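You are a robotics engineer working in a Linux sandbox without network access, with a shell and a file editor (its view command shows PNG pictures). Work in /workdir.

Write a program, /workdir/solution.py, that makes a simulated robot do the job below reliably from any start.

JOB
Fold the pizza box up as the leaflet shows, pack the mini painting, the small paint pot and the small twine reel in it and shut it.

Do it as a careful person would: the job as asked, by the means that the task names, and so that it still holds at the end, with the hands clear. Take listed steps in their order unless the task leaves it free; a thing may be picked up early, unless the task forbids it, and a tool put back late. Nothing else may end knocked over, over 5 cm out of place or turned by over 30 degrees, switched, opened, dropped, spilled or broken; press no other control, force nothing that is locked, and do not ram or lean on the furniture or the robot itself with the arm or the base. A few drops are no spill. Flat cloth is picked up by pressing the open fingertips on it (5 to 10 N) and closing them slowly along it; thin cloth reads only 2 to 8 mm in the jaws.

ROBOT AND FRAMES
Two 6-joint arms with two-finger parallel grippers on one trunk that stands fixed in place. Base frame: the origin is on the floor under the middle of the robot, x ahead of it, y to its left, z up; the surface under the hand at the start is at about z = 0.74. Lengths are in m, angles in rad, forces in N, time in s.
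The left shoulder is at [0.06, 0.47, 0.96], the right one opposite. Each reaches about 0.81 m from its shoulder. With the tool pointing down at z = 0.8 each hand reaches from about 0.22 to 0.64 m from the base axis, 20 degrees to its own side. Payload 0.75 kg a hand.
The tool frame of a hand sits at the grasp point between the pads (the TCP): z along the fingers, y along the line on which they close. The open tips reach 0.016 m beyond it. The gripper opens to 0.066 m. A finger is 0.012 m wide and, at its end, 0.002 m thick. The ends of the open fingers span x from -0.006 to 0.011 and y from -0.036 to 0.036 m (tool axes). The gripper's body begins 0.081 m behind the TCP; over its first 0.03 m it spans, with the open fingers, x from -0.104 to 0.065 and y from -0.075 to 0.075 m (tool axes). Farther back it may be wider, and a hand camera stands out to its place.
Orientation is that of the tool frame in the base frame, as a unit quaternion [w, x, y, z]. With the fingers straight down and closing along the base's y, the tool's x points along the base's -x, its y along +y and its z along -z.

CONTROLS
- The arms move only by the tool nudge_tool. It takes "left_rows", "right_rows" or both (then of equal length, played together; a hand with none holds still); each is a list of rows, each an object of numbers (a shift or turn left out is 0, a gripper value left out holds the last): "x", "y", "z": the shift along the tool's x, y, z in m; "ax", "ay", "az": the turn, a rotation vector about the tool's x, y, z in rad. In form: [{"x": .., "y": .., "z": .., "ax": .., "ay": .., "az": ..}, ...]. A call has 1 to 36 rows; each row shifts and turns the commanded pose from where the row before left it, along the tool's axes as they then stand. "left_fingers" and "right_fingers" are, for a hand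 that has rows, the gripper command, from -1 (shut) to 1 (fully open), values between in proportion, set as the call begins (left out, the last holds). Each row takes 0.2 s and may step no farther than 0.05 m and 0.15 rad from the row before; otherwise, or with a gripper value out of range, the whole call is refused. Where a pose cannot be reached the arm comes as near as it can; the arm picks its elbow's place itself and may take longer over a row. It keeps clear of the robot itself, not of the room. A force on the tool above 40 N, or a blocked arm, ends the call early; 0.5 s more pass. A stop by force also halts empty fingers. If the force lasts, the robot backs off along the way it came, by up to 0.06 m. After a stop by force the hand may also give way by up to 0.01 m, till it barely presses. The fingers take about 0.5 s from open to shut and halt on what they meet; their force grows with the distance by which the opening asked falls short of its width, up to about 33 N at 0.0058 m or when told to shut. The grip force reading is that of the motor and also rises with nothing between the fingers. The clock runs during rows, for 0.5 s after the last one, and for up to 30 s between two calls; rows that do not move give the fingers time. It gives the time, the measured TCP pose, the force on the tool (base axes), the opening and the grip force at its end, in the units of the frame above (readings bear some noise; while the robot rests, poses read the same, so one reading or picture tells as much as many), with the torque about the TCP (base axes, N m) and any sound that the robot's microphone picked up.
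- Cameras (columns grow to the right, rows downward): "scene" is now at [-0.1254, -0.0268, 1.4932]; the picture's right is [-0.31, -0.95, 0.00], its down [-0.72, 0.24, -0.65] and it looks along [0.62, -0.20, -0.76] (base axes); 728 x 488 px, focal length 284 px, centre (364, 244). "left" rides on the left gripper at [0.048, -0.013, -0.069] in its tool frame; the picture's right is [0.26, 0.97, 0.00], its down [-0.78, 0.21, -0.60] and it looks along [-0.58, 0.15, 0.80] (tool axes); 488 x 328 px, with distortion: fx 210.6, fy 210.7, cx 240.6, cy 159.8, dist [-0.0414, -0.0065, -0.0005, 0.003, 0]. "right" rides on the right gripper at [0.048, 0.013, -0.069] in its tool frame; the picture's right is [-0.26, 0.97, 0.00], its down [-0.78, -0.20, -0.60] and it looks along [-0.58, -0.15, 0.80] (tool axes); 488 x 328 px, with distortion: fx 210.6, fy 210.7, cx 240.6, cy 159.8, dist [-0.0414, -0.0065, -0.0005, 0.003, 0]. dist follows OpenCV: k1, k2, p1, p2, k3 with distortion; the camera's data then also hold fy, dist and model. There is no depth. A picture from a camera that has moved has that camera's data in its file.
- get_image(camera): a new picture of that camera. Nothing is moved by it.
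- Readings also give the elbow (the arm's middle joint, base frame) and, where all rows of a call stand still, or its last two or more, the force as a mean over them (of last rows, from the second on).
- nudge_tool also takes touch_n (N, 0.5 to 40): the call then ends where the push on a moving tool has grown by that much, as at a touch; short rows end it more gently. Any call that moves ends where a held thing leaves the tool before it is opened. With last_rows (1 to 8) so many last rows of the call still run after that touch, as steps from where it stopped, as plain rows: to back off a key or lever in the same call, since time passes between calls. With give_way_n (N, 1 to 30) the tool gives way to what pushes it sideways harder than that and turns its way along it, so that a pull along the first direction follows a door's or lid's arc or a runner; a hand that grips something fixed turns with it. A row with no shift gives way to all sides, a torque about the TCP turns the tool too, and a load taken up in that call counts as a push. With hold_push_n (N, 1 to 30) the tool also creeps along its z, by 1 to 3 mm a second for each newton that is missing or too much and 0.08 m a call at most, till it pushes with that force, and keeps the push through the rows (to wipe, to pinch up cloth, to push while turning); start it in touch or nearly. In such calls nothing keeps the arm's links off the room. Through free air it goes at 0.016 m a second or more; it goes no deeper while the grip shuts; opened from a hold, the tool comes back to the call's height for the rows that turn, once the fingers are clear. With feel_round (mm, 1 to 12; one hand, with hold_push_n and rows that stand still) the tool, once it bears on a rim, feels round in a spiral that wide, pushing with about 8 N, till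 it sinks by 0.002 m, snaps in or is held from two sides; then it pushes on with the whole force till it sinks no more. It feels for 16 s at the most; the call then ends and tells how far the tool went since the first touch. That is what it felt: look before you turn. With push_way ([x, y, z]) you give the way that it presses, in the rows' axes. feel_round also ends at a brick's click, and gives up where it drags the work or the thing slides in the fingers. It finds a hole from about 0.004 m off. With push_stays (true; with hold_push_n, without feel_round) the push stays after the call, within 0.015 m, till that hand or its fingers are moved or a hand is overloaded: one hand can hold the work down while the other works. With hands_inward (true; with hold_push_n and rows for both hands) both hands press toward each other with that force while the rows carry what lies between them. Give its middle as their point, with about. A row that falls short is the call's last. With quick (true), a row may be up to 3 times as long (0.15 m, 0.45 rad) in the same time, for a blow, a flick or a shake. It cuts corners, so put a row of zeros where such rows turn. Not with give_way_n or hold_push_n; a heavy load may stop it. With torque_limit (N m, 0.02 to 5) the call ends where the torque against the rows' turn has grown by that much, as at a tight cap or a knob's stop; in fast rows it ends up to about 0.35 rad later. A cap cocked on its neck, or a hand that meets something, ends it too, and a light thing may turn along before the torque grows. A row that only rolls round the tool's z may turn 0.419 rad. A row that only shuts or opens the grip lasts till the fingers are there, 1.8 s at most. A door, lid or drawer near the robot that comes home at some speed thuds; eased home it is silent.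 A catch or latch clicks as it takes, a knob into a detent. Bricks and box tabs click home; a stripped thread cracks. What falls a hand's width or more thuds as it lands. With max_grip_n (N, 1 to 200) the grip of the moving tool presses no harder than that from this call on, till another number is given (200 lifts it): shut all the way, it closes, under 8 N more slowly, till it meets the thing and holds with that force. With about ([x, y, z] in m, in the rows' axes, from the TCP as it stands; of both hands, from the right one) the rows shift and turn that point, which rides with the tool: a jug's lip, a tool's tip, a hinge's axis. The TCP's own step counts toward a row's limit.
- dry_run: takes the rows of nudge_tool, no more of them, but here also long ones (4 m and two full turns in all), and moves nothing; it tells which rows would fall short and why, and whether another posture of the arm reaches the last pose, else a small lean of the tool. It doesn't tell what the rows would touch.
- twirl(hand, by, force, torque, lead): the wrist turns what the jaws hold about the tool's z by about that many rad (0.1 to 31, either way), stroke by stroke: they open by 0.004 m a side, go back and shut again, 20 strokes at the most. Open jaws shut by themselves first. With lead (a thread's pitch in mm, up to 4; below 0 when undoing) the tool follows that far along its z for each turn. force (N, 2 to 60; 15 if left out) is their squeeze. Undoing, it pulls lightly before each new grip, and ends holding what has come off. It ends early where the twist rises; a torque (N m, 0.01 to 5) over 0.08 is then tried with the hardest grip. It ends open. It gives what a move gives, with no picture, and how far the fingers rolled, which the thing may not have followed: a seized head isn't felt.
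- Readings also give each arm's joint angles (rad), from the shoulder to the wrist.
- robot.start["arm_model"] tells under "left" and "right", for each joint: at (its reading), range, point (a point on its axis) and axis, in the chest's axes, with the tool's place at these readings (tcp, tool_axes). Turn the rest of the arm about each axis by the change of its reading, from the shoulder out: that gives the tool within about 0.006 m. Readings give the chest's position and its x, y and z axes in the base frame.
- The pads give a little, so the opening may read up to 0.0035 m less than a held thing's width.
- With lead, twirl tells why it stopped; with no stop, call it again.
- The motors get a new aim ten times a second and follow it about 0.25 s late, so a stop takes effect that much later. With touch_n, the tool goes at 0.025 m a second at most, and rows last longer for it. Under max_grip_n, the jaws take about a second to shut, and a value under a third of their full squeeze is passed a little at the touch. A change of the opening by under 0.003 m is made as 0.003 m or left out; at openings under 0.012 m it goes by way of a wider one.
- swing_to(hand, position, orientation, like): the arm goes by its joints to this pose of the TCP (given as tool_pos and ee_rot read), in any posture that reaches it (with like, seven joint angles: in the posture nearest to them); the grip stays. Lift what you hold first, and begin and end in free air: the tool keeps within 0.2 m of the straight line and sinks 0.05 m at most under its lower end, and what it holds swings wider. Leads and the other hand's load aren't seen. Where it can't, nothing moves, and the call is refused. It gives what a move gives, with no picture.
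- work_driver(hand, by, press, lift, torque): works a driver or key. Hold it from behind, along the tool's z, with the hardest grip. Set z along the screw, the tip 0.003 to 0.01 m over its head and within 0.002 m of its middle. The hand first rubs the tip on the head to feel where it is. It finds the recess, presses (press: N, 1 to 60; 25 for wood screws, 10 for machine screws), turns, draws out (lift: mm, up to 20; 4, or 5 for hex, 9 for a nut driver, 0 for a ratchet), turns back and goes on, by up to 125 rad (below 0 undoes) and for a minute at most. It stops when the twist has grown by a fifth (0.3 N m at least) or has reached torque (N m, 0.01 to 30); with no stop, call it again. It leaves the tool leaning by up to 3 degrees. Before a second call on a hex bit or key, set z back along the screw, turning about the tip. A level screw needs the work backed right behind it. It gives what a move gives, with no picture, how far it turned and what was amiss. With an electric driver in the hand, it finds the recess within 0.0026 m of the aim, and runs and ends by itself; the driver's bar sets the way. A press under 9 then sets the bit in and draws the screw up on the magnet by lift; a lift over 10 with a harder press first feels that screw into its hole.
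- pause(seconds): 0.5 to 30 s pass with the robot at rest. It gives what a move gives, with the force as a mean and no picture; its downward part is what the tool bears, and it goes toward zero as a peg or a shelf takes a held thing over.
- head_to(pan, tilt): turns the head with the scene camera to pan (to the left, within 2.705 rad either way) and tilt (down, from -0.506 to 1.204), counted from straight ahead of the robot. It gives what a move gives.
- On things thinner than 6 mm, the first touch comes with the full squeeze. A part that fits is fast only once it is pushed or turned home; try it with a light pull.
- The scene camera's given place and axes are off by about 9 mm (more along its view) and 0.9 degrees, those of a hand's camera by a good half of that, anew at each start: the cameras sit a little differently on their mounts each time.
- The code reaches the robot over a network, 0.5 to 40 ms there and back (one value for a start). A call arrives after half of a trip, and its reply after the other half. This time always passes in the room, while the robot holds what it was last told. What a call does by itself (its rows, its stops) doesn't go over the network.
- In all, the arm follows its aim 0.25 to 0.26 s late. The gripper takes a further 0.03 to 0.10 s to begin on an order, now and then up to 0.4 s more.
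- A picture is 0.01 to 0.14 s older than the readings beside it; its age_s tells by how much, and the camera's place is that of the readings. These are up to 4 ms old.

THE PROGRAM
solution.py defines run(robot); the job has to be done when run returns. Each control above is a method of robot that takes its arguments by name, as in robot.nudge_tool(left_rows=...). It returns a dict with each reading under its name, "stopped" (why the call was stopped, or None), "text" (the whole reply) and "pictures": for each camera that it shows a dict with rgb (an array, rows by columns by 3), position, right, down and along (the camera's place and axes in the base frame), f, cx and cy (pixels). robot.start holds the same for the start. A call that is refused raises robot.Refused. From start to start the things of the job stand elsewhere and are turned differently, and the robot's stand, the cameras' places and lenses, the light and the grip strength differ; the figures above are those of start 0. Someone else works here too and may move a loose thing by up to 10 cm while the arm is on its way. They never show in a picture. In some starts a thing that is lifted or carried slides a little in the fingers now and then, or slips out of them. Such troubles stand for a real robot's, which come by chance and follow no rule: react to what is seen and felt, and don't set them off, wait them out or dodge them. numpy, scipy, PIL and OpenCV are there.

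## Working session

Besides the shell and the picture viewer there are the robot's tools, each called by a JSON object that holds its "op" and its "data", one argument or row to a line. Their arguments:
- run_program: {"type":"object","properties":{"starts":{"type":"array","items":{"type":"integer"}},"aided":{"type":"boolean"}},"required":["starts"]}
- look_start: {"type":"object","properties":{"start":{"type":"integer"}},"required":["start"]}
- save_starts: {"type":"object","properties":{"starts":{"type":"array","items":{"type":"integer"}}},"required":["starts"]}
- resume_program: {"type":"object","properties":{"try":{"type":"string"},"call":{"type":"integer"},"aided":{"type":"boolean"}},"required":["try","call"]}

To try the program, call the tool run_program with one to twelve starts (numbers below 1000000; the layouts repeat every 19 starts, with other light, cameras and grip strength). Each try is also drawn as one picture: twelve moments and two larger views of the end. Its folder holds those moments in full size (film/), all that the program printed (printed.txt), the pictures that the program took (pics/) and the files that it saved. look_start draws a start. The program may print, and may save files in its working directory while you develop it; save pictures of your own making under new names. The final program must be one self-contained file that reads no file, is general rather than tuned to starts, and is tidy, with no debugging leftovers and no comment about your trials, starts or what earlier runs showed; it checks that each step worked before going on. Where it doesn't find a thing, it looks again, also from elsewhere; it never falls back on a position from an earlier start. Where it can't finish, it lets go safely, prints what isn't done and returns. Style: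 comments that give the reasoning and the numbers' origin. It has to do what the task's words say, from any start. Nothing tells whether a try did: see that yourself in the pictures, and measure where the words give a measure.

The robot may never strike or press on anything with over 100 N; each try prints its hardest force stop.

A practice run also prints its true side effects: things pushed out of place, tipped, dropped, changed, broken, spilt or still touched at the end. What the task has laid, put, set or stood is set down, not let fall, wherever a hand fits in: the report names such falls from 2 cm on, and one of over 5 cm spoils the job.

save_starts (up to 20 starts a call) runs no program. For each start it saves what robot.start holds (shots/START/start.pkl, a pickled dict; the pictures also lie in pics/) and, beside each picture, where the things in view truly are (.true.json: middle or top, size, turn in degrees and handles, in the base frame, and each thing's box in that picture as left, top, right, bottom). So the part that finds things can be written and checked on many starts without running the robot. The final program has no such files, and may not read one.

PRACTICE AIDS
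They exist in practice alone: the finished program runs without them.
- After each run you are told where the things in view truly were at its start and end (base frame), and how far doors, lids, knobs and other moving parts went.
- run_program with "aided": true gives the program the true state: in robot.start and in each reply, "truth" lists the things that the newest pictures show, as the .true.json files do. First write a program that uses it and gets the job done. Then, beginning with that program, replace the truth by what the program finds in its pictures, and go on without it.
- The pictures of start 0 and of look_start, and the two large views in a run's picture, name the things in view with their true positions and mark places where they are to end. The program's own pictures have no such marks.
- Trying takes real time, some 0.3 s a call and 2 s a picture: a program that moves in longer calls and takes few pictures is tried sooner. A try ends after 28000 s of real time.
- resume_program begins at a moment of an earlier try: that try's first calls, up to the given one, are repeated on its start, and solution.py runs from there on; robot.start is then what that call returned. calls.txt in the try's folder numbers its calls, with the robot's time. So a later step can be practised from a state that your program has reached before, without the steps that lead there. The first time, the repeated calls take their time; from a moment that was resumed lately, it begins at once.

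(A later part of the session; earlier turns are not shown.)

{"op": "run_program", "data": {
  "starts": [190,191,192,193,195,196,199,201,205,206,207,208]
}}

```text
start 190: the program ran to its end; ended at 1393 s after 957 calls; force stops 2, the hardest at 41 N; side effects: none; picture: runs/117_start190/film.png
truly, at the start (base frame, m): pizza box middle [0.372, -0.217, 0.741], turned -175.0 degrees; mini painting middle [0.451, 0.087, 0.752], turned -99.0 degrees; pizza box inside top [0.372, -0.219, 0.743], turned -175.0 degrees; small paint pot middle [0.362, 0.102, 0.754], turned -99.0 degrees; small twine reel middle [0.285, 0.115, 0.754], turned -99.0 degrees; pizza box back wall middle [0.384, -0.338, 0.741], turned to -0.0 degrees (shut 90.0, open 0.0); pizza box left back ear middle [0.498, -0.326, 0.741], turned to 0.0 degrees (shut 90.0, open 0.0); pizza box lid middle [0.394, -0.453, 0.741], turned to 0.0 degrees (shut 90.0, open 0.0); pizza box left lid wing middle [0.5, -0.446, 0.741], turned to 0.0 degrees (shut 90.0, open 0.0); pizza box left side middle [0.487, -0.207, 0.741], turned to 0.0 degrees (shut 90.0, open 0.0); pizza box right back ear middle [0.269, -0.348, 0.741], turned to 0.0 degrees (shut 90.0, open 0.0); box leaflet middle [0.646, -0.192, 0.873], turned -96.0 degrees; kit tray middle [0.372, 0.1, 0.745], turned -99.0 degrees; pizza box right lid wing middle [0.289, -0.466, 0.741], turned to 0.0 degrees (shut 90.0, open 0.0); pizza box right side middle [0.257, -0.228, 0.741], turned to 0.0 degrees (shut 90.0, open 0.0); pizza box inner wall middle [0.356, -0.043, 0.741], turned to 0.0 degrees (shut 90.0, open 0.0)
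truly, at the end (base frame, m): pizza box middle [0.299, -0.195, 0.741], turned 174.0 degrees; mini painting middle [0.261, -0.222, 0.751], turned 173.0 degrees; pizza box inside top [0.298, -0.196, 0.743], turned 174.0 degrees; small paint pot middle [0.329, -0.223, 0.753], turned 1.0 degrees; small twine reel middle [0.309, -0.149, 0.753], turned 74.0 degrees; pizza box back wall middle [0.289, -0.291, 0.766], turned to 88.6 degrees (shut 90.0, open 0.0); pizza box left back ear middle [0.354, -0.293, 0.766], turned to 91.0 degrees (shut 90.0, open 0.0); pizza box right back ear middle [0.225, -0.28, 0.766], turned to 91.2 degrees (shut 90.0, open 0.0); yellow t-shirt middle [0.515, 0.355, 0.762], its own corners (two of the hem, then the upper outer ends) [[0.566, 0.378, 0.743], [0.511, 0.349, 0.742], [0.483, 0.417, 0.741], [0.559, 0.24, 0.741]], the middle of its top edge [0.47, 0.32, 0.742], 22% lying open; pizza box lid middle [0.298, -0.201, 0.786], turned to 93.4 degrees (shut 90.0, open 0.0); pizza box left lid wing middle [0.386, -0.207, 0.767], turned to 87.8 degrees (shut 90.0, open 0.0)
truly, parts that move: pizza box back wall turns from 90 (shut) to 0 (open) degrees: -0 at the start, -0.5 to 90.6 on the way, 88.6 at the end; pizza box left back ear turns from 90 (shut) to 0 (open) degrees: 0 at the start, -30.5 to 172 on the way, 91 at the end; pizza box lid turns from 90 (shut) to 0 (open) degrees: 0 at the start, -1.6 to 93.4 on the way, 93.4 at the end; pizza box left lid wing turns from 90 (shut) to 0 (open) degrees: 0 at the start, 0 to 157 on the way, 87.8 at the end; pizza box left side turns from 90 (shut) to 0 (open) degrees: 0 at the start, 0 to 149.2 on the way, 89.5 at the end; pizza box right back ear turns from 90 (shut) to 0 (open) degrees: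 0 at the start, -18.9 to 172 on the way, 91.2 at the end; pizza box right lid wing turns from 90 (shut) to 0 (open) degrees: 0 at the start, 0 to 158.8 on the way, 89.1 at the end; pizza box right side turns from 90 (shut) to 0 (open) degrees: 0 at the start, 0 to 143.3 on the way, 89.5 at the end
Done after 75 s: finding the blank
Done after 170 s: the far side wall
Done after 327 s: the near side wall
Done after 370 s: the near back ear
Done after 405 s: the far back ear
Done after 463 s: the far front ear
Done after 520 s: the near front ear
Done after 572 s: the front wall
Done after 639 s: the inner wall
Done after 797 s: the far wing
Done after 986 s: the near wing
Done after 1086 s: the flap
Done after 1168 s: the back wall
Done after 1297 s: the packing
Done after 1393 s: shutting the lid
The box is folded, packed and shut.

start 191: the program ran to its end; ended at 1284 s after 859 calls; force stops 1, the hardest at 40 N; side effects: none; picture: runs/117_start191/film.png
truly, at the start (base frame, m): pizza box middle [0.348, -0.054, 0.741], turned 145.0 degrees; mini painting middle [0.514, 0.237, 0.752], turned -102.0 degrees; pizza box inside top [0.347, -0.056, 0.743], turned 145.0 degrees; small paint pot middle [0.426, 0.255, 0.754], turned -102.0 degrees; small twine reel middle [0.35, 0.271, 0.754], turned -102.0 degrees; pizza box right side middle [0.254, 0.013, 0.741], turned to 0.0 degrees (shut 90.0, open 0.0); yellow t-shirt middle [0.515, 0.505, 0.762], its own corners (two of the hem, then the upper outer ends) [[0.565, 0.529, 0.743], [0.511, 0.5, 0.742], [0.482, 0.567, 0.741], [0.559, 0.39, 0.741]], the middle of its top edge [0.469, 0.47, 0.742], 22% lying open; pizza box right back ear middle [0.185, -0.086, 0.741], turned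 to 0.0 degrees (shut 90.0, open 0.0); kit tray middle [0.436, 0.253, 0.745], turned -102.0 degrees; pizza box back wall middle [0.279, -0.153, 0.741], turned to -0.0 degrees (shut 90.0, open 0.0); pizza box right front ear middle [0.325, 0.113, 0.741], turned to -0.0 degrees (shut 90.0, open 0.0); pizza box front wall middle [0.418, 0.044, 0.741], turned to -0.0 degrees (shut 90.0, open 0.0); pizza box wall top middle [0.434, 0.067, 0.741], turned to -0.0 degrees (shut 90.0, open 0.0); pizza box left side middle [0.443, -0.121, 0.741], turned to 0.0 degrees (shut 90.0, open 0.0); pizza box inner wall middle [0.45, 0.089, 0.741], turned to 0.0 degrees (shut 90.0, open 0.0); pizza box left back ear middle [0.373, -0.219, 0.741], turned to 0.0 degrees (shut 90.0, open 0.0)
truly, at the end (base frame, m): pizza box middle [0.325, -0.064, 0.741], turned 172.0 degrees; mini painting middle [0.288, -0.097, 0.751], turned 171.0 degrees; pizza box inside top [0.325, -0.066, 0.743], turned 172.0 degrees; small paint pot middle [0.358, -0.093, 0.753], turned 13.0 degrees; small twine reel middle [0.337, -0.015, 0.753], turned -23.0 degrees; yellow t-shirt middle [0.515, 0.505, 0.762], its own corners (two of the hem, then the upper outer ends) [[0.565, 0.529, 0.743], [0.511, 0.5, 0.742], [0.482, 0.567, 0.741], [0.559, 0.39, 0.741]], the middle of its top edge [0.469, 0.47, 0.742], 22% lying open; kit tray middle [0.436, 0.253, 0.745], turned -102.0 degrees
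truly, parts that move: pizza box right side turns from 90 (shut) to 0 (open) degrees: 0 at the start, 0 to 150.6 on the way, 89.6 at the end; pizza box right back ear turns from 90 (shut) to 0 (open) degrees: 0 at the start, -37.7 to 172 on the way, 89.7 at the end; pizza box back wall turns from 90 (shut) to 0 (open) degrees: -0 at the start, -0.5 to 90.6 on the way, 87.6 at the end; pizza box right front ear turns from 90 (shut) to 0 (open) degrees: -0 at the start, -37.2 to 165.5 on the way, 89.6 at the end; pizza box front wall turns from 90 (shut) to 0 (open) degrees: -0 at the start, -0.5 to 91.1 on the way, 89.5 at the end; pizza box wall top turns from 90 (shut) to 0 (open) degrees: -0 at the start, -0.2 to 97.3 on the way, 81.3 at the end; pizza box left side turns from 90 (shut) to 0 (open) degrees: 0 at the start, 0 to 149.7 on the way, 89.6 at the end; pizza box inner wall turns from 90 (shut) to 0 (open) degrees: 0 at the start, 0 to 109.3 on the way, 97.8 at the end
Done after 101 s: finding the blank
Done after 224 s: the far side wall
Done after 386 s: the near side wall
Done after 445 s: the near back ear
Done after 479 s: the far back ear
Done after 538 s: the far front ear
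Done after 601 s: the near front ear
Done after 629 s: the front wall
Done after 692 s: the inner wall
Done after 809 s: the far wing
Done after 946 s: the near wing
Done after 1016 s: the flap
Done after 1115 s: the back wall
Done after 1222 s: the packing
Done after 1284 s: shutting the lid
The box is folded, packed and shut.

start 192: the program ran to its end; ended at 1624 s after 1199 calls; force stops 16, the hardest at 53 N; side effects: none; picture: runs/117_start192/film.png
truly, at the start (base frame, m): pizza box middle [0.33, -0.053, 0.741], turned 157.0 degrees; mini painting middle [0.394, 0.238, 0.752], turned 107.0 degrees; pizza box inside top [0.33, -0.054, 0.743], turned 157.0 degrees; small paint pot middle [0.48, 0.264, 0.754], turned 107.0 degrees; small twine reel middle [0.555, 0.286, 0.754], turned 107.0 degrees; pizza box right side middle [0.223, -0.008, 0.741], turned to 0.0 degrees (shut 90.0, open 0.0); pizza box front wall middle [0.376, 0.059, 0.741], turned to -0.0 degrees (shut 90.0, open 0.0); pizza box right front ear middle [0.27, 0.105, 0.741], turned to -0.0 degrees (shut 90.0, open 0.0); pizza box wall top middle [0.387, 0.084, 0.741], turned to -0.0 degrees (shut 90.0, open 0.0); pizza box back wall middle [0.284, -0.164, 0.741], turned to -0.0 degrees (shut 90.0, open 0.0); pizza box right back ear middle [0.178, -0.12, 0.741], turned to 0.0 degrees (shut 90.0, open 0.0); pizza box left side middle [0.437, -0.097, 0.741], turned to 0.0 degrees (shut 90.0, open 0.0); pizza box inner wall middle [0.397, 0.109, 0.741], turned to 0.0 degrees (shut 90.0, open 0.0); pizza box left front ear middle [0.484, 0.016, 0.741], turned to -0.0 degrees (shut 90.0, open 0.0); kit tray middle [0.471, 0.261, 0.745], turned 107.0 degrees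; pizza box left back ear middle [0.391, -0.208, 0.741], turned to 0.0 degrees (shut 90.0, open 0.0)
truly, at the end (base frame, m): pizza box middle [0.408, -0.047, 0.741], turned 179.0 degrees; mini painting middle [0.394, 0.238, 0.752], turned 107.0 degrees; pizza box inside top [0.408, -0.049, 0.743], turned 179.0 degrees; small paint pot middle [0.48, 0.264, 0.754], turned 107.0 degrees; small twine reel middle [0.555, 0.286, 0.754], turned 107.0 degrees; pizza box lid flap middle [0.4, -0.395, 0.742], turned to 0.0 degrees (shut 90.0, open 0.0); yellow t-shirt middle [0.515, 0.505, 0.762], its own corners (two of the hem, then the upper outer ends) [[0.565, 0.529, 0.743], [0.511, 0.5, 0.742], [0.482, 0.567, 0.741], [0.559, 0.39, 0.741]], the middle of its top edge [0.469, 0.47, 0.742], 22% lying open; pizza box right lid wing middle [0.297, -0.285, 0.742], turned to 0.0 degrees (shut 90.0, open 0.0); pizza box lid middle [0.403, -0.284, 0.742], turned to -0.0 degrees (shut 90.0, open 0.0); kit tray middle [0.471, 0.261, 0.745], turned 107.0 degrees; pizza box left lid wing middle [0.508, -0.289, 0.742], turned to 0.1 degrees (shut 90.0, open 0.0)
truly, parts that move: pizza box right side turns from 90 (shut) to 0 (open) degrees: 0 at the start, 0 to 143.4 on the way, 81.3 at the end; pizza box front wall turns from 90 (shut) to 0 (open) degrees: -0 at the start, -0 to 92.1 on the way, 49 at the end; pizza box right front ear turns from 90 (shut) to 0 (open) degrees: -0 at the start, -18.7 to 166.9 on the way, 87.6 at the end; pizza box wall top turns from 90 (shut) to 0 (open) degrees: -0 at the start, -4 to 92.3 on the way, 20.7 at the end; pizza box back wall turns from 90 (shut) to 0 (open) degrees: -0 at the start, -0.3 to 0.9 on the way, 0 at the end; pizza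 box right back ear turns from 90 (shut) to 0 (open) degrees: 0 at the start, -18.7 to 172 on the way, 91.5 at the end; pizza box left side turns from 90 (shut) to 0 (open) degrees: 0 at the start, 0 to 147.8 on the way, 85.4 at the end; pizza box inner wall turns from 90 (shut) to 0 (open) degrees: 0 at the start, 0 to 121.6 on the way, 69.7 at the end
Done after 105 s: finding the blank
Done after 221 s: the far side wall
Done after 331 s: the near side wall
Done after 386 s: the near back ear
Done after 421 s: the far back ear
Done after 480 s: the far front ear
Done after 536 s: the near front ear
Done after 584 s: the front wall
Trouble with the inner wall: the inner wall does not click home
Trouble with the inner wall: the inner wall does not click home
Trouble with the inner wall: the inner wall does not click home
Not done: the inner wall, the far wing, the near wing, the flap, the back wall, the packing, shutting the lid

start 193: the program ran to its end; ended at 2346 s after 1380 calls; force stops 20, the hardest at 52 N; side effects: none; picture: runs/117_start193/film.png
truly, at the start (base frame, m): pizza box middle [0.418, -0.153, 0.741], turned -171.0 degrees; mini painting middle [0.332, 0.159, 0.752], turned 97.0 degrees; pizza box inside top [0.418, -0.154, 0.743], turned -171.0 degrees; small paint pot middle [0.421, 0.169, 0.754], turned 97.0 degrees; small twine reel middle [0.499, 0.178, 0.754], turned 97.0 degrees; kit tray middle [0.411, 0.168, 0.745], turned 97.0 degrees; pizza box inner wall middle [0.391, 0.02, 0.741], turned to 0.0 degrees (shut 90.0, open 0.0); pizza box right side middle [0.304, -0.171, 0.741], turned to 0.0 degrees (shut 90.0, open 0.0); yellow t-shirt middle [0.565, 0.405, 0.762], its own corners (two of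 the hem, then the upper outer ends) [[0.616, 0.428, 0.743], [0.561, 0.399, 0.742], [0.533, 0.467, 0.741], [0.609, 0.29, 0.741]], the middle of its top edge [0.52, 0.37, 0.742], 22% lying open; pizza box right front ear middle [0.285, -0.05, 0.741], turned to -0.0 degrees (shut 90.0, open 0.0); pizza box wall top middle [0.395, -0.006, 0.741], turned to -0.0 degrees (shut 90.0, open 0.0); pizza box front wall middle [0.399, -0.033, 0.741], turned to -0.0 degrees (shut 90.0, open 0.0); pizza box left front ear middle [0.513, -0.014, 0.741], turned to -0.0 degrees (shut 90.0, open 0.0); pizza box right back ear middle [0.322, -0.289, 0.741], turned to 0.0 degrees (shut 90.0, open 0.0); pizza box back wall middle [0.437, -0.272, 0.741], turned to -0.0 degrees (shut 90.0, open 0.0); pizza box left side middle [0.532, -0.135, 0.741], turned to 0.0 degrees (shut 90.0, open 0.0)
truly, at the end (base frame, m): pizza box middle [0.371, -0.13, 0.741], turned -178.0 degrees; mini painting middle [0.344, -0.164, 0.751], turned 178.0 degrees; pizza box inside top [0.371, -0.131, 0.743], turned -178.0 degrees; small paint pot middle [0.415, -0.163, 0.753], turned 36.0 degrees; small twine reel middle [0.382, -0.076, 0.753], turned 67.0 degrees; pizza box lid flap middle [0.377, -0.326, 0.955], turned to 65.4 degrees (shut 90.0, open 0.0); pizza box right lid wing middle [0.283, -0.288, 0.868], turned to 72.4 degrees (shut 90.0, open 0.0); pizza box lid middle [0.377, -0.3, 0.858], turned to 20.7 degrees (shut 90.0, open 0.0); pizza box left lid wing middle [0.464, -0.281, 0.869], turned to 87.1 degrees (shut 90.0, open 0.0); yellow t-shirt middle [0.565, 0.405, 0.762], its own corners (two of the hem, then the upper outer ends) [[0.616, 0.428, 0.743], [0.561, 0.399, 0.742], [0.533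, 0.467, 0.741], [0.609, 0.29, 0.741]], the middle of its top edge [0.52, 0.37, 0.742], 22% lying open; pizza box back wall middle [0.375, -0.243, 0.758], turned to 44.1 degrees (shut 90.0, open 0.0); pizza box right back ear middle [0.309, -0.223, 0.766], turned to 92.7 degrees (shut 90.0, open 0.0); pizza box left back ear middle [0.439, -0.22, 0.766], turned to 92.2 degrees (shut 90.0, open 0.0)
truly, parts that move: pizza box inner wall turns from 90 (shut) to 0 (open) degrees: 0 at the start, -0.1 to 108.9 on the way, 99.7 at the end; pizza box right side turns from 90 (shut) to 0 (open) degrees: 0 at the start, 0 to 143.2 on the way, 88.6 at the end; pizza box right front ear turns from 90 (shut) to 0 (open) degrees: -0 at the start, -17.3 to 168.6 on the way, 89.6 at the end; pizza box wall top turns from 90 (shut) to 0 (open) degrees: -0 at the start, -0.2 to 97.1 on the way, 79.3 at the end; pizza box front wall turns from 90 (shut) to 0 (open) degrees: -0 at the start, -0.2 to 96.4 on the way, 89.5 at the end; pizza box left front ear turns from 90 (shut) to 0 (open) degrees: -0 at the start, -21.1 to 167.1 on the way, 89.6 at the end; pizza box right back ear turns from 90 (shut) to 0 (open) degrees: 0 at the start, -17.2 to 172 on the way, 92.7 at the end; pizza box back wall turns from 90 (shut) to 0 (open) degrees: -0 at the start, -0.4 to 91.1 on the way, 44.1 at the end
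Done after 84 s: finding the blank
Done after 223 s: the far side wall
Done after 331 s: the near side wall
Done after 390 s: the near back ear
Done after 424 s: the far back ear
Done after 483 s: the far front ear
Done after 539 s: the near front ear
Done after 586 s: the front wall
Done after 700 s: the inner wall
Done after 816 s: the far wing
Done after 922 s: the near wing
Done after 1005 s: the flap
Done after 1095 s: the back wall
Done after 1201 s: the packing
Trouble with shutting the lid: the lid does not stay shut
Trouble with shutting the lid: the lid does not stay shut
Trouble with shutting the lid: the lid does not stay shut
Not done: shutting the lid

start 195: the program ran to its end; ended at 1688 s after 1188 calls; force stops 6, the hardest at 40 N; side effects: none; picture: runs/117_start195/film.png
truly, at the start (base frame, m): pizza box middle [0.293, -0.195, 0.741], turned 177.0 degrees; mini painting middle [0.38, 0.159, 0.752], turned 73.0 degrees; pizza box inside top [0.293, -0.196, 0.743], turned 177.0 degrees; small paint pot middle [0.466, 0.133, 0.754], turned 73.0 degrees; small twine reel middle [0.541, 0.111, 0.754], turned 73.0 degrees; kit tray middle [0.457, 0.136, 0.745], turned 73.0 degrees; pizza box inner wall middle [0.302, -0.02, 0.741], turned to 0.0 degrees (shut 90.0, open 0.0); pizza box wall top middle [0.3, -0.047, 0.741], turned to -0.0 degrees (shut 90.0, open 0.0); pizza box front wall middle [0.299, -0.074, 0.741], turned to -0.0 degrees (shut 90.0, open 0.0); pizza box right front ear middle [0.184, -0.067, 0.741], turned to -0.0 degrees (shut 90.0, open 0.0); pizza box right side middle [0.178, -0.189, 0.741], turned to 0.0 degrees (shut 90.0, open 0.0); pizza box left front ear middle [0.414, -0.078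, 0.741], turned to -0.0 degrees (shut 90.0, open 0.0); pizza box left side middle [0.409, -0.2, 0.741], turned to 0.0 degrees (shut 90.0, open 0.0); pizza box back wall middle [0.287, -0.315, 0.741], turned to -0.0 degrees (shut 90.0, open 0.0); pizza box right back ear middle [0.172, -0.309, 0.741], turned to 0.0 degrees (shut 90.0, open 0.0); yellow t-shirt middle [0.465, 0.405, 0.762], its own corners (two of the hem, then the upper outer ends) [[0.516, 0.428, 0.743], [0.461, 0.399, 0.742], [0.433, 0.467, 0.741], [0.509, 0.29, 0.741]], the middle of its top edge [0.42, 0.37, 0.742], 22% lying open
truly, at the end (base frame, m): pizza box middle [0.306, -0.068, 0.741], turned -171.0 degrees; mini painting middle [0.282, -0.104, 0.751], turned 10.0 degrees; pizza box inside top [0.306, -0.069, 0.743], turned -171.0 degrees; small paint pot middle [0.346, -0.087, 0.753], turned 127.0 degrees; small twine reel middle [0.306, -0.02, 0.753], turned 39.0 degrees; yellow t-shirt middle [0.465, 0.405, 0.762], its own corners (two of the hem, then the upper outer ends) [[0.516, 0.428, 0.743], [0.461, 0.399, 0.742], [0.433, 0.467, 0.741], [0.509, 0.29, 0.741]], the middle of its top edge [0.42, 0.37, 0.742], 22% lying open
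truly, parts that move: pizza box inner wall turns from 90 (shut) to 0 (open) degrees: 0 at the start, -3.4 to 110 on the way, 98.1 at the end; pizza box wall top turns from 90 (shut) to 0 (open) degrees: -0 at the start, -5.7 to 96.9 on the way, 81 at the end; pizza box front wall turns from 90 (shut) to 0 (open) degrees: -0 at the start, -0.3 to 97.7 on the way, 89.5 at the end; pizza box right front ear turns from 90 (shut) to 0 (open) degrees: -0 at the start, -14 to 162.9 on the way, 89.6 at the end; pizza box right side turns from 90 (shut) to 0 (open) degrees: 0 at the start, 0 to 141.2 on the way, 89.5 at the end; pizza box left front ear turns from 90 (shut) to 0 (open) degrees: -0 at the start, -27.4 to 167.4 on the way, 89.6 at the end; pizza box left side turns from 90 (shut) to 0 (open) degrees: 0 at the start, 0 to 148 on the way, 89.5 at the end; pizza box back wall turns from 90 (shut) to 0 (open) degrees: -0 at the start, -0.5 to 90.6 on the way, 89.1 at the end
Done after 90 s: finding the blank
Done after 203 s: the far side wall
Done after 332 s: the near side wall
Done after 387 s: the near back ear
Done after 442 s: the far back ear
Done after 498 s: the far front ear
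Done after 564 s: the near front ear
Done after 621 s: the front wall
Trouble with the inner wall: the inner wall does not click home
Done after 995 s: the inner wall
Done after 1109 s: the far wing
Done after 1356 s: the near wing
Done after 1437 s: the flap
Done after 1500 s: the back wall
Done after 1601 s: the packing
Done after 1688 s: shutting the lid
The box is folded, packed and shut.

start 196: the program ran to its end; ended at 1203 s after 813 calls; force stops 0; side effects: none; picture: runs/117_start196/film.png
truly, at the start (base frame, m): pizza box middle [0.381, -0.15, 0.741], turned 161.0 degrees; mini painting middle [0.47, 0.118, 0.752], turned 88.0 degrees; pizza box inside top [0.38, -0.152, 0.743], turned 161.0 degrees; small paint pot middle [0.56, 0.116, 0.754], turned 88.0 degrees; small twine reel middle [0.638, 0.114, 0.754], turned 88.0 degrees; pizza box inner wall middle [0.438, 0.016, 0.741], turned to 0.0 degrees (shut 90.0, open 0.0); kit tray middle [0.55, 0.116, 0.745], turned 88.0 degrees; pizza box right front ear middle [0.311, 0.003, 0.741], turned to -0.0 degrees (shut 90.0, open 0.0); pizza box right side middle [0.271, -0.112, 0.741], turned to 0.0 degrees (shut 90.0, open 0.0); pizza box wall top middle [0.429, -0.01, 0.741], turned to -0.0 degrees (shut 90.0, open 0.0); pizza box right back ear middle [0.232, -0.226, 0.741], turned to 0.0 degrees (shut 90.0, open 0.0); pizza box front wall middle [0.42, -0.036, 0.741], turned to -0.0 degrees (shut 90.0, open 0.0); pizza box back wall middle [0.341, -0.264, 0.741], turned to -0.0 degrees (shut 90.0, open 0.0); pizza box left side middle [0.49, -0.188, 0.741], turned to 0.0 degrees (shut 90.0, open 0.0); yellow t-shirt middle [0.515, 0.405, 0.762], its own corners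 (two of the hem, then the upper outer ends) [[0.566, 0.428, 0.743], [0.511, 0.399, 0.742], [0.483, 0.467, 0.741], [0.559, 0.29, 0.741]], the middle of its top edge [0.47, 0.37, 0.742], 22% lying open; pizza box left back ear middle [0.451, -0.301, 0.741], turned to 0.0 degrees (shut 90.0, open 0.0)
truly, at the end (base frame, m): pizza box middle [0.357, -0.044, 0.741], turned 175.0 degrees; mini painting middle [0.321, -0.074, 0.751], turned -6.0 degrees; pizza box inside top [0.357, -0.046, 0.743], turned 175.0 degrees; small paint pot middle [0.39, -0.074, 0.753], turned 113.0 degrees; small twine reel middle [0.37, -0.001, 0.753], turned 144.0 degrees; yellow t-shirt middle [0.515, 0.405, 0.762], its own corners (two of the hem, then the upper outer ends) [[0.566, 0.428, 0.743], [0.511, 0.399, 0.742], [0.483, 0.467, 0.741], [0.559, 0.29, 0.741]], the middle of its top edge [0.47, 0.37, 0.742], 22% lying open
truly, parts that move: pizza box inner wall turns from 90 (shut) to 0 (open) degrees: 0 at the start, 0 to 109 on the way, 99.1 at the end; pizza box right front ear turns from 90 (shut) to 0 (open) degrees: -0 at the start, -28.8 to 166.8 on the way, 89.6 at the end; pizza box right side turns from 90 (shut) to 0 (open) degrees: 0 at the start, 0 to 147.2 on the way, 89.6 at the end; pizza box wall top turns from 90 (shut) to 0 (open) degrees: -0 at the start, -0.2 to 93 on the way, 80 at the end; pizza box right back ear turns from 90 (shut) to 0 (open) degrees: 0 at the start, -28.8 to 172 on the way, 90.5 at the end; pizza box front wall turns from 90 (shut) to 0 (open) degrees: -0 at the start, -0.7 to 93 on the way, 89.5 at the end; pizza box back wall turns from 90 (shut) to 0 (open) degrees: -0 at the start, -0.5 to 90.6 on the way, 88.1 at the end;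 pizza box left side turns from 90 (shut) to 0 (open) degrees: 0 at the start, 0 to 149 on the way, 89.6 at the end
Done after 92 s: finding the blank
Done after 188 s: the far side wall
Done after 282 s: the near side wall
Done after 342 s: the near back ear
Done after 377 s: the far back ear
Done after 416 s: the far front ear
Done after 474 s: the near front ear
Done after 502 s: the front wall
Done after 575 s: the inner wall
Done after 715 s: the far wing
Done after 860 s: the near wing
Done after 950 s: the flap
Done after 1032 s: the back wall
Done after 1141 s: the packing
Done after 1203 s: shutting the lid
The box is folded, packed and shut.

start 199: the program ran to its end; ended at 1297 s after 892 calls; force stops 5, the hardest at 42 N; side effects: none; picture: runs/117_start199/film.png
truly, at the start (base frame, m): pizza box middle [0.257, -0.064, 0.741], turned -174.0 degrees; mini painting middle [0.389, 0.245, 0.752], turned 104.0 degrees; pizza box inside top [0.257, -0.066, 0.743], turned -174.0 degrees; small paint pot middle [0.477, 0.267, 0.754], turned 104.0 degrees; small twine reel middle [0.552, 0.286, 0.754], turned 104.0 degrees; pizza box front wall middle [0.244, 0.056, 0.741], turned to -0.0 degrees (shut 90.0, open 0.0); pizza box wall top middle [0.241, 0.083, 0.741], turned to -0.0 degrees (shut 90.0, open 0.0); pizza box left front ear middle [0.358, 0.07, 0.741], turned to -0.0 degrees (shut 90.0, open 0.0); pizza box left side middle [0.372, -0.052, 0.741], turned to 0.0 degrees (shut 90.0, open 0.0); pizza box inner wall middle [0.238, 0.11, 0.741], turned to 0.0 degrees (shut 90.0, open 0.0); pizza box right side middle [0.142, -0.077, 0.741], turned to 0.0 degrees (shut 90.0, open 0.0); pizza box back wall middle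 [0.27, -0.184, 0.741], turned to -0.0 degrees (shut 90.0, open 0.0); pizza box left back ear middle [0.385, -0.171, 0.741], turned to 0.0 degrees (shut 90.0, open 0.0); pizza box right back ear middle [0.156, -0.197, 0.741], turned to 0.0 degrees (shut 90.0, open 0.0); kit tray middle [0.467, 0.264, 0.745], turned 104.0 degrees; yellow t-shirt middle [0.465, 0.505, 0.762], its own corners (two of the hem, then the upper outer ends) [[0.515, 0.529, 0.743], [0.461, 0.499, 0.742], [0.432, 0.567, 0.741], [0.509, 0.39, 0.741]], the middle of its top edge [0.419, 0.47, 0.742], 22% lying open
truly, at the end (base frame, m): pizza box middle [0.328, -0.051, 0.741], turned 171.0 degrees; mini painting middle [0.291, -0.078, 0.751], turned 171.0 degrees; pizza box inside top [0.327, -0.052, 0.743], turned 171.0 degrees; small paint pot middle [0.362, -0.082, 0.753], turned 22.0 degrees; small twine reel middle [0.34, -0.007, 0.753], turned 66.0 degrees; yellow t-shirt middle [0.465, 0.505, 0.762], its own corners (two of the hem, then the upper outer ends) [[0.515, 0.529, 0.743], [0.461, 0.499, 0.742], [0.432, 0.567, 0.741], [0.509, 0.39, 0.741]], the middle of its top edge [0.419, 0.47, 0.742], 22% lying open; kit tray middle [0.467, 0.264, 0.745], turned 104.0 degrees
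truly, parts that move: pizza box front wall turns from 90 (shut) to 0 (open) degrees: -0 at the start, -1 to 91.6 on the way, 89.4 at the end; pizza box wall top turns from 90 (shut) to 0 (open) degrees: -0 at the start, -0.2 to 97.2 on the way, 82.6 at the end; pizza box left front ear turns from 90 (shut) to 0 (open) degrees: -0 at the start, -31.6 to 165.1 on the way, 89.6 at the end; pizza box left side turns from 90 (shut) to 0 (open) degrees: 0 at the start, 0 to 149.7 on the way, 89.6 at the end; pizza box inner wall turns from 90 (shut) to 0 (open) degrees: 0 at the start, 0 to 109.1 on the way, 96.5 at the end; pizza box right side turns from 90 (shut) to 0 (open) degrees: 0 at the start, 0 to 146.2 on the way, 89.6 at the end; pizza box back wall turns from 90 (shut) to 0 (open) degrees: -0 at the start, -0.4 to 90.6 on the way, 87.5 at the end; pizza box left back ear turns from 90 (shut) to 0 (open) degrees: 0 at the start, -32.1 to 172 on the way, 89.7 at the end
Done after 86 s: finding the blank
Done after 256 s: the far side wall
Done after 423 s: the near side wall
Done after 467 s: the near back ear
Done after 530 s: the far back ear
Done after 590 s: the far front ear
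Done after 645 s: the near front ear
Done after 692 s: the front wall
Done after 751 s: the inner wall
Done after 860 s: the far wing
Done after 970 s: the near wing
Done after 1040 s: the flap
Done after 1130 s: the back wall
Done after 1236 s: the packing
Done after 1297 s: shutting the lid
The box is folded, packed and shut.

start 201: the program ran to its end; ended at 1372 s after 908 calls; force stops 6, the hardest at 40 N; side effects: none; picture: runs/117_start201/film.png
truly, at the start (base frame, m): pizza box middle [0.383, -0.256, 0.741], turned -153.0 degrees; mini painting middle [0.508, 0.11, 0.752], turned -86.0 degrees; pizza box inside top [0.384, -0.258, 0.743], turned -153.0 degrees; small paint pot middle [0.418, 0.103, 0.754], turned -86.0 degrees; small twine reel middle [0.34, 0.097, 0.754], turned -86.0 degrees; pizza box front wall middle [0.329, -0.148, 0.741], turned to -0.0 degrees (shut 90.0, open 0.0); pizza box wall top middle [0.317, -0.124, 0.741], turned to -0.0 degrees (shut 90.0, open 0.0); pizza box right side middle [0.28, -0.308, 0.741], turned to 0.0 degrees (shut 90.0, open 0.0); kit tray middle [0.428, 0.104, 0.745], turned -86.0 degrees; pizza box inner wall middle [0.305, -0.1, 0.741], turned to 0.0 degrees (shut 90.0, open 0.0); pizza box right front ear middle [0.225, -0.199, 0.741], turned to -0.0 degrees (shut 90.0, open 0.0); pizza box left side middle [0.487, -0.205, 0.741], turned to 0.0 degrees (shut 90.0, open 0.0); pizza box left front ear middle [0.432, -0.095, 0.741], turned to -0.0 degrees (shut 90.0, open 0.0); pizza box back wall middle [0.437, -0.364, 0.741], turned to -0.0 degrees (shut 90.0, open 0.0); pizza box right back ear middle [0.334, -0.416, 0.741], turned to 0.0 degrees (shut 90.0, open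 0.0); pizza box left back ear middle [0.54, -0.312, 0.741], turned to 0.0 degrees (shut 90.0, open 0.0)
truly, at the end (base frame, m): pizza box middle [0.311, -0.19, 0.741], turned -176.0 degrees; mini painting middle [0.286, -0.224, 0.751], turned -177.0 degrees; pizza box inside top [0.311, -0.192, 0.743], turned -176.0 degrees; small paint pot middle [0.353, -0.211, 0.753], turned 22.0 degrees; small twine reel middle [0.321, -0.14, 0.753], turned 101.0 degrees; pizza box right back ear middle [0.253, -0.288, 0.766], turned to 89.5 degrees (shut 90.0, open 0.0); pizza box back wall middle [0.317, -0.288, 0.766], turned to 87.5 degrees (shut 90.0, open 0.0); pizza box left back ear middle [0.382, -0.28, 0.766], turned to 89.6 degrees (shut 90.0, open 0.0); yellow t-shirt middle [0.565, 0.406, 0.762], its own corners (two of the hem, then the upper outer ends) [[0.615, 0.429, 0.743], [0.561, 0.4, 0.742], [0.532, 0.467, 0.741], [0.609, 0.29, 0.741]], the middle of its top edge [0.519, 0.37, 0.742], 22% lying open; pizza box lid middle [0.312, -0.197, 0.786], turned to 94.6 degrees (shut 90.0, open 0.0); pizza box right side middle [0.22, -0.196, 0.766], turned to 89.6 degrees (shut 90.0, open 0.0)
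truly, parts that move: pizza box front wall turns from 90 (shut) to 0 (open) degrees: -0 at the start, -0.4 to 93.4 on the way, 89.5 at the end; pizza box wall top turns from 90 (shut) to 0 (open) degrees: -0 at the start, -0.2 to 97.2 on the way, 80.8 at the end; pizza box right side turns from 90 (shut) to 0 (open) degrees: 0 at the start, 0 to 143.7 on the way, 89.6 at the end; pizza box inner wall turns from 90 (shut) to 0 (open) degrees: 0 at the start, -0.1 to 109.9 on the way, 98.3 at the end; pizza box right front ear turns from 90 (shut) to 0 (open) degrees: -0 at the start, -18.5 to 167.3 on the way, 89.6 at the end; pizza box left side turns from 90 (shut) to 0 (open) degrees: 0 at the start, 0 to 148.7 on the way, 89.6 at the end; pizza box left front ear turns from 90 (shut) to 0 (open) degrees: -0 at the start, -34.4 to 165.9 on the way, 89.6 at the end; pizza box back wall turns from 90 (shut) to 0 (open) degrees: -0 at the start, -0.3 to 90.6 on the way, 87.5 at the end
Done after 83 s: finding the blank
Done after 191 s: the far side wall
Done after 306 s: the near side wall
Done after 364 s: the near back ear
Done after 398 s: the far back ear
Done after 457 s: the far front ear
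Done after 514 s: the near front ear
Done after 565 s: the front wall
Done after 685 s: the inner wall
Done after 849 s: the far wing
Done after 960 s: the near wing
Done after 1022 s: the flap
Done after 1137 s: the back wall
Done after 1271 s: the packing
Done after 1372 s: shutting the lid
The box is folded, packed and shut.

start 205: the program ran to its end; ended at 1381 s after 936 calls; force stops 3, the hardest at 40 N; side effects: none; picture: runs/117_start205/film.png
truly, at the start (base frame, m): pizza box middle [0.299, -0.081, 0.741], turned -169.0 degrees; mini painting middle [0.3, 0.265, 0.752], turned 92.0 degrees; pizza box inside top [0.299, -0.083, 0.743], turned -169.0 degrees; small paint pot middle [0.39, 0.268, 0.754], turned 92.0 degrees; small twine reel middle [0.468, 0.27, 0.754], turned 92.0 degrees; pizza box left side middle [0.412, -0.059, 0.741], turned to 0.0 degrees (shut 90.0, open 0.0); pizza box front wall middle [0.276, 0.037, 0.741], turned to -0.0 degrees (shut 90.0, open 0.0); pizza box left front ear middle [0.389, 0.061, 0.741], turned to -0.0 degrees (shut 90.0, open 0.0); kit tray middle [0.38, 0.267, 0.745], turned 92.0 degrees; pizza box wall top middle [0.271, 0.064, 0.741], turned to -0.0 degrees (shut 90.0, open 0.0); pizza box inner wall middle [0.265, 0.091, 0.741], turned to 0.0 degrees (shut 90.0, open 0.0); pizza box back wall middle [0.321, -0.2, 0.741], turned to -0.0 degrees (shut 90.0, open 0.0); pizza box left back ear middle [0.435, -0.177, 0.741], turned to 0.0 degrees (shut 90.0, open 0.0); box leaflet middle [0.583, -0.112, 0.873], turned -89.0 degrees; yellow t-shirt middle [0.465, 0.505, 0.762], its own corners (two of the hem, then the upper outer ends) [[0.515, 0.529, 0.743], [0.461,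 0.499, 0.742], [0.432, 0.567, 0.741], [0.509, 0.39, 0.741]], the middle of its top edge [0.419, 0.47, 0.742], 22% lying open; pizza box right back ear middle [0.208, -0.221, 0.741], turned to 0.0 degrees (shut 90.0, open 0.0)
truly, at the end (base frame, m): pizza box middle [0.333, -0.048, 0.741], turned 172.0 degrees; mini painting middle [0.301, -0.076, 0.751], turned 170.0 degrees; pizza box inside top [0.333, -0.05, 0.743], turned 172.0 degrees; small paint pot middle [0.367, -0.082, 0.753], turned 10.0 degrees; small twine reel middle [0.349, -0.008, 0.753], turned -20.0 degrees; yellow t-shirt middle [0.465, 0.505, 0.762], its own corners (two of the hem, then the upper outer ends) [[0.515, 0.529, 0.743], [0.461, 0.499, 0.742], [0.432, 0.567, 0.741], [0.509, 0.39, 0.741]], the middle of its top edge [0.419, 0.47, 0.742], 22% lying open; kit tray middle [0.38, 0.267, 0.745], turned 92.0 degrees
truly, parts that move: pizza box left side turns from 90 (shut) to 0 (open) degrees: 0 at the start, 0 to 149.7 on the way, 89.6 at the end; pizza box front wall turns from 90 (shut) to 0 (open) degrees: -0 at the start, -0 to 91.3 on the way, 89.5 at the end; pizza box left front ear turns from 90 (shut) to 0 (open) degrees: -0 at the start, -32.9 to 164.4 on the way, 89.6 at the end; pizza box wall top turns from 90 (shut) to 0 (open) degrees: -0 at the start, -0.2 to 97.1 on the way, 79.9 at the end; pizza box inner wall turns from 90 (shut) to 0 (open) degrees: 0 at the start, -0.1 to 109.5 on the way, 99.1 at the end; pizza box back wall turns from 90 (shut) to 0 (open) degrees: -0 at the start, -0.4 to 90.6 on the way, 87.5 at the end; pizza box left back ear turns from 90 (shut) to 0 (open) degrees: 0 at the start, -33.4 to 172 on the way, 89.8 at the end; pizza box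 right back ear turns from 90 (shut) to 0 (open) degrees: 0 at the start, -12.3 to 172 on the way, 89.8 at the end
Done after 99 s: finding the blank
Done after 256 s: the far side wall
Done after 461 s: the near side wall
Done after 516 s: the near back ear
Done after 571 s: the far back ear
Done after 629 s: the far front ear
Done after 685 s: the near front ear
Done after 733 s: the front wall
Done after 796 s: the inner wall
Done after 913 s: the far wing
Done after 1040 s: the near wing
Done after 1110 s: the flap
Done after 1200 s: the back wall
Done after 1319 s: the packing
Done after 1381 s: shutting the lid
The box is folded, packed and shut.

start 206: the program ran to its end; ended at 2263 s after 1386 calls; force stops 1, the hardest at 40 N; side effects: none; picture: runs/117_start206/film.png
truly, at the start (base frame, m): pizza box middle [0.347, -0.064, 0.741], turned -171.0 degrees; mini painting middle [0.573, 0.232, 0.752], turned -118.0 degrees; pizza box inside top [0.348, -0.066, 0.743], turned -171.0 degrees; small paint pot middle [0.494, 0.275, 0.754], turned -118.0 degrees; small twine reel middle [0.426, 0.312, 0.754], turned -118.0 degrees; pizza box front wall middle [0.329, 0.056, 0.741], turned to -0.0 degrees (shut 90.0, open 0.0); pizza box left side middle [0.462, -0.047, 0.741], turned to 0.0 degrees (shut 90.0, open 0.0); pizza box wall top middle [0.325, 0.083, 0.741], turned to -0.0 degrees (shut 90.0, open 0.0); pizza box right side middle [0.233, -0.081, 0.741], turned to 0.0 degrees (shut 90.0, open 0.0); pizza box left front ear middle [0.443, 0.074, 0.741], turned to -0.0 degrees (shut 90.0, open 0.0); pizza box back wall middle [0.365, -0.183, 0.741], turned to -0.0 degrees (shut 90.0, open 0.0); pizza box inner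 wall middle [0.321, 0.109, 0.741], turned to 0.0 degrees (shut 90.0, open 0.0); pizza box right front ear middle [0.215, 0.04, 0.741], turned to -0.0 degrees (shut 90.0, open 0.0); pizza box left back ear middle [0.479, -0.166, 0.741], turned to 0.0 degrees (shut 90.0, open 0.0); pizza box right back ear middle [0.251, -0.2, 0.741], turned to 0.0 degrees (shut 90.0, open 0.0); kit tray middle [0.503, 0.27, 0.745], turned -118.0 degrees
truly, at the end (base frame, m): pizza box middle [0.417, -0.044, 0.741], turned 169.0 degrees; mini painting middle [0.371, -0.067, 0.751], turned 179.0 degrees; pizza box inside top [0.417, -0.046, 0.743], turned 169.0 degrees; small paint pot middle [0.441, -0.057, 0.753], turned 122.0 degrees; small twine reel middle [0.417, 0.023, 0.753], turned -1.0 degrees; yellow t-shirt middle [0.515, 0.505, 0.762], its own corners (two of the hem, then the upper outer ends) [[0.566, 0.528, 0.743], [0.511, 0.499, 0.742], [0.483, 0.567, 0.741], [0.559, 0.39, 0.741]], the middle of its top edge [0.47, 0.47, 0.742], 22% lying open; kit tray middle [0.503, 0.27, 0.745], turned -118.0 degrees
truly, parts that move: pizza box front wall turns from 90 (shut) to 0 (open) degrees: -0 at the start, -1.8 to 91.9 on the way, 89.4 at the end; pizza box left side turns from 90 (shut) to 0 (open) degrees: 0 at the start, 0 to 145.4 on the way, 89.7 at the end; pizza box wall top turns from 90 (shut) to 0 (open) degrees: -0 at the start, -0.2 to 97.1 on the way, 88.7 at the end; pizza box right side turns from 90 (shut) to 0 (open) degrees: 0 at the start, 0 to 153.3 on the way, 89.6 at the end; pizza box left front ear turns from 90 (shut) to 0 (open) degrees: -0 at the start, -20.2 to 166.5 on the way, 89.6 at the end; pizza box back wall turns from 90 (shut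) to 0 (open) degrees: -0 at the start, -0.5 to 90.6 on the way, 82.7 at the end; pizza box inner wall turns from 90 (shut) to 0 (open) degrees: 0 at the start, 0 to 109.2 on the way, 90.4 at the end; pizza box right front ear turns from 90 (shut) to 0 (open) degrees: -0 at the start, -50.4 to 166.9 on the way, 89.6 at the end
Done after 89 s: finding the blank
Done after 220 s: the far side wall
Done after 333 s: the near side wall
Done after 393 s: the near back ear
Done after 427 s: the far back ear
Done after 486 s: the far front ear
Done after 548 s: the near front ear
Done after 576 s: the front wall
Done after 638 s: the inner wall
Done after 754 s: the far wing
Done after 869 s: the near wing
Done after 939 s: the flap
Done after 1039 s: the back wall
Done after 1145 s: the packing
Trouble with shutting the lid: the lid does not stay shut
Trouble with shutting the lid: the lid does not stay shut
Trouble with shutting the lid: the lid does not stay shut
Not done: shutting the lid

start 207: the program ran to its end; ended at 1160 s after 776 calls; force stops 1, the hardest at 40 N; side effects: none; picture: runs/117_start207/film.png
truly, at the start (base frame, m): pizza box middle [0.311, -0.056, 0.741], turned 167.0 degrees; mini painting middle [0.482, 0.257, 0.752], turned -97.0 degrees; pizza box inside top [0.311, -0.058, 0.743], turned 167.0 degrees; small paint pot middle [0.393, 0.267, 0.754], turned -97.0 degrees; small twine reel middle [0.315, 0.277, 0.754], turned -97.0 degrees; pizza box right side middle [0.198, -0.031, 0.741], turned to 0.0 degrees (shut 90.0, open 0.0); pizza box front wall middle [0.338, 0.062, 0.741], turned to -0.0 degrees (shut 90.0, open 0.0); pizza box back wall middle [0.284, -0.174, 0.741], turned to -0.0 degrees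 (shut 90.0, open 0.0); pizza box right front ear middle [0.225, 0.089, 0.741], turned to -0.0 degrees (shut 90.0, open 0.0); pizza box wall top middle [0.344, 0.088, 0.741], turned to -0.0 degrees (shut 90.0, open 0.0); pizza box left side middle [0.424, -0.082, 0.741], turned to 0.0 degrees (shut 90.0, open 0.0); pizza box right back ear middle [0.172, -0.148, 0.741], turned to 0.0 degrees (shut 90.0, open 0.0); pizza box inner wall middle [0.349, 0.115, 0.741], turned to 0.0 degrees (shut 90.0, open 0.0); pizza box left front ear middle [0.451, 0.038, 0.741], turned to -0.0 degrees (shut 90.0, open 0.0); pizza box left back ear middle [0.397, -0.199, 0.741], turned to 0.0 degrees (shut 90.0, open 0.0); kit tray middle [0.403, 0.266, 0.745], turned -97.0 degrees
truly, at the end (base frame, m): pizza box middle [0.327, -0.051, 0.741], turned 174.0 degrees; mini painting middle [0.292, -0.084, 0.751], turned 173.0 degrees; pizza box inside top [0.327, -0.053, 0.743], turned 174.0 degrees; small paint pot middle [0.363, -0.081, 0.753], turned 17.0 degrees; small twine reel middle [0.344, -0.009, 0.753], turned 17.0 degrees; yellow t-shirt middle [0.515, 0.505, 0.762], its own corners (two of the hem, then the upper outer ends) [[0.565, 0.529, 0.743], [0.511, 0.5, 0.742], [0.482, 0.567, 0.741], [0.559, 0.39, 0.741]], the middle of its top edge [0.469, 0.47, 0.742], 22% lying open; kit tray middle [0.403, 0.266, 0.745], turned -97.0 degrees
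truly, parts that move: pizza box right side turns from 90 (shut) to 0 (open) degrees: 0 at the start, 0 to 160.1 on the way, 89.8 at the end; pizza box front wall turns from 90 (shut) to 0 (open) degrees: -0 at the start, -1.5 to 91.1 on the way, 89.4 at the end; pizza box back wall turns from 90 (shut) to 0 (open) degrees: -0 at the start, -0.2 to 90.6 on the way, 87.5 at the end; pizza box right front ear turns from 90 (shut) to 0 (open) degrees: -0 at the start, -73.8 to 167 on the way, 89.6 at the end; pizza box wall top turns from 90 (shut) to 0 (open) degrees: -0 at the start, -0.2 to 97.1 on the way, 83.5 at the end; pizza box left side turns from 90 (shut) to 0 (open) degrees: 0 at the start, 0 to 149.2 on the way, 89.5 at the end; pizza box right back ear turns from 90 (shut) to 0 (open) degrees: 0 at the start, -73.7 to 172 on the way, 89.5 at the end; pizza box inner wall turns from 90 (shut) to 0 (open) degrees: 0 at the start, 0 to 108.8 on the way, 95.6 at the end
Done after 92 s: finding the blank
Done after 207 s: the far side wall
Done after 319 s: the near side wall
Done after 378 s: the near back ear
Done after 413 s: the far back ear
Done after 473 s: the far front ear
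Done after 537 s: the near front ear
Done after 564 s: the front wall
Done after 627 s: the inner wall
Done after 741 s: the far wing
Done after 851 s: the near wing
Done after 897 s: the flap
Done after 992 s: the back wall
Done after 1098 s: the packing
Done after 1160 s: shutting the lid
The box is folded, packed and shut.

start 208: the program ran to its end; ended at 1254 s after 832 calls; force stops 3, the hardest at 53 N; side effects: none; picture: runs/117_start208/film.png
truly, at the start (base frame, m): pizza box middle [0.5, -0.242, 0.741], turned 178.0 degrees; mini painting middle [0.53, 0.095, 0.752], turned -110.0 degrees; pizza box inside top [0.5, -0.243, 0.743], turned 178.0 degrees; small paint pot middle [0.445, 0.126, 0.754], turned -110.0 degrees; small twine reel middle [0.372, 0.152, 0.754], turned -110.0 degrees; pizza box right side middle [0.384, -0.237, 0.741], turned to 0.0 degrees (shut 90.0, open 0.0); pizza box right front ear middle [0.39, -0.115, 0.741], turned to -0.0 degrees (shut 90.0, open 0.0); pizza box right back ear middle [0.38, -0.357, 0.741], turned to 0.0 degrees (shut 90.0, open 0.0); pizza box front wall middle [0.505, -0.121, 0.741], turned to -0.0 degrees (shut 90.0, open 0.0); pizza box wall top middle [0.506, -0.094, 0.741], turned to -0.0 degrees (shut 90.0, open 0.0); kit tray middle [0.454, 0.122, 0.745], turned -110.0 degrees; pizza box back wall middle [0.495, -0.362, 0.741], turned to -0.0 degrees (shut 90.0, open 0.0); pizza box inner wall middle [0.507, -0.067, 0.741], turned to 0.0 degrees (shut 90.0, open 0.0); pizza box left side middle [0.616, -0.246, 0.741], turned to 0.0 degrees (shut 90.0, open 0.0); pizza box right lid wing middle [0.384, -0.477, 0.741], turned to 0.0 degrees (shut 90.0, open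 0.0); pizza box left front ear middle [0.62, -0.124, 0.741], turned to -0.0 degrees (shut 90.0, open 0.0)
truly, at the end (base frame, m): pizza box middle [0.339, -0.152, 0.741], turned 178.0 degrees; mini painting middle [0.309, -0.182, 0.751], turned 177.0 degrees; pizza box inside top [0.339, -0.153, 0.743], turned 178.0 degrees; small paint pot middle [0.376, -0.176, 0.753], turned -6.0 degrees; small twine reel middle [0.351, -0.106, 0.753], turned 143.0 degrees; pizza box back wall middle [0.335, -0.249, 0.766], turned to 88.5 degrees (shut 90.0, open 0.0); pizza box right back ear middle [0.271, -0.242, 0.766], turned to 91.0 degrees (shut 90.0, open 0.0); pizza box left back ear middle [0.4, -0.247, 0.766], turned to 91.0 degrees (shut 90.0, open 0.0)
truly, parts that move: pizza box right side turns from 90 (shut) to 0 (open) degrees: 0 at the start, 0 to 146.9 on the way, 89.5 at the end; pizza box right front ear turns from 90 (shut) to 0 (open) degrees: -0 at the start, -27.9 to 165 on the way, 89.6 at the end; pizza box right back ear turns from 90 (shut) to 0 (open) degrees: 0 at the start, -27.9 to 172 on the way, 91 at the end; pizza box front wall turns from 90 (shut) to 0 (open) degrees: -0 at the start, -0.2 to 91.3 on the way, 89.4 at the end; pizza box wall top turns from 90 (shut) to 0 (open) degrees: -0 at the start, -0.2 to 97.1 on the way, 84.4 at the end; pizza box back wall turns from 90 (shut) to 0 (open) degrees: -0 at the start, -0.3 to 90.6 on the way, 88.5 at the end; pizza box inner wall turns from 90 (shut) to 0 (open) degrees: 0 at the start, 0 to 108.6 on the way, 94.7 at the end; pizza box left side turns from 90 (shut) to 0 (open) degrees: 0 at the start, 0 to 149.3 on the way, 89.5 at the end
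Done after 76 s: finding the blank
Done after 203 s: the far side wall
Done after 292 s: the near side wall
Done after 354 s: the near back ear
Done after 419 s: the far back ear
Done after 479 s: the far front ear
Done after 537 s: the near front ear
Done after 564 s: the front wall
Done after 662 s: the inner wall
Done after 777 s: the far wing
Done after 885 s: the near wing
Done after 969 s: the flap
Done after 1056 s: the back wall
Done after 1167 s: the packing
Done after 1254 s: shutting the lid
The box is folded, packed and shut.
```

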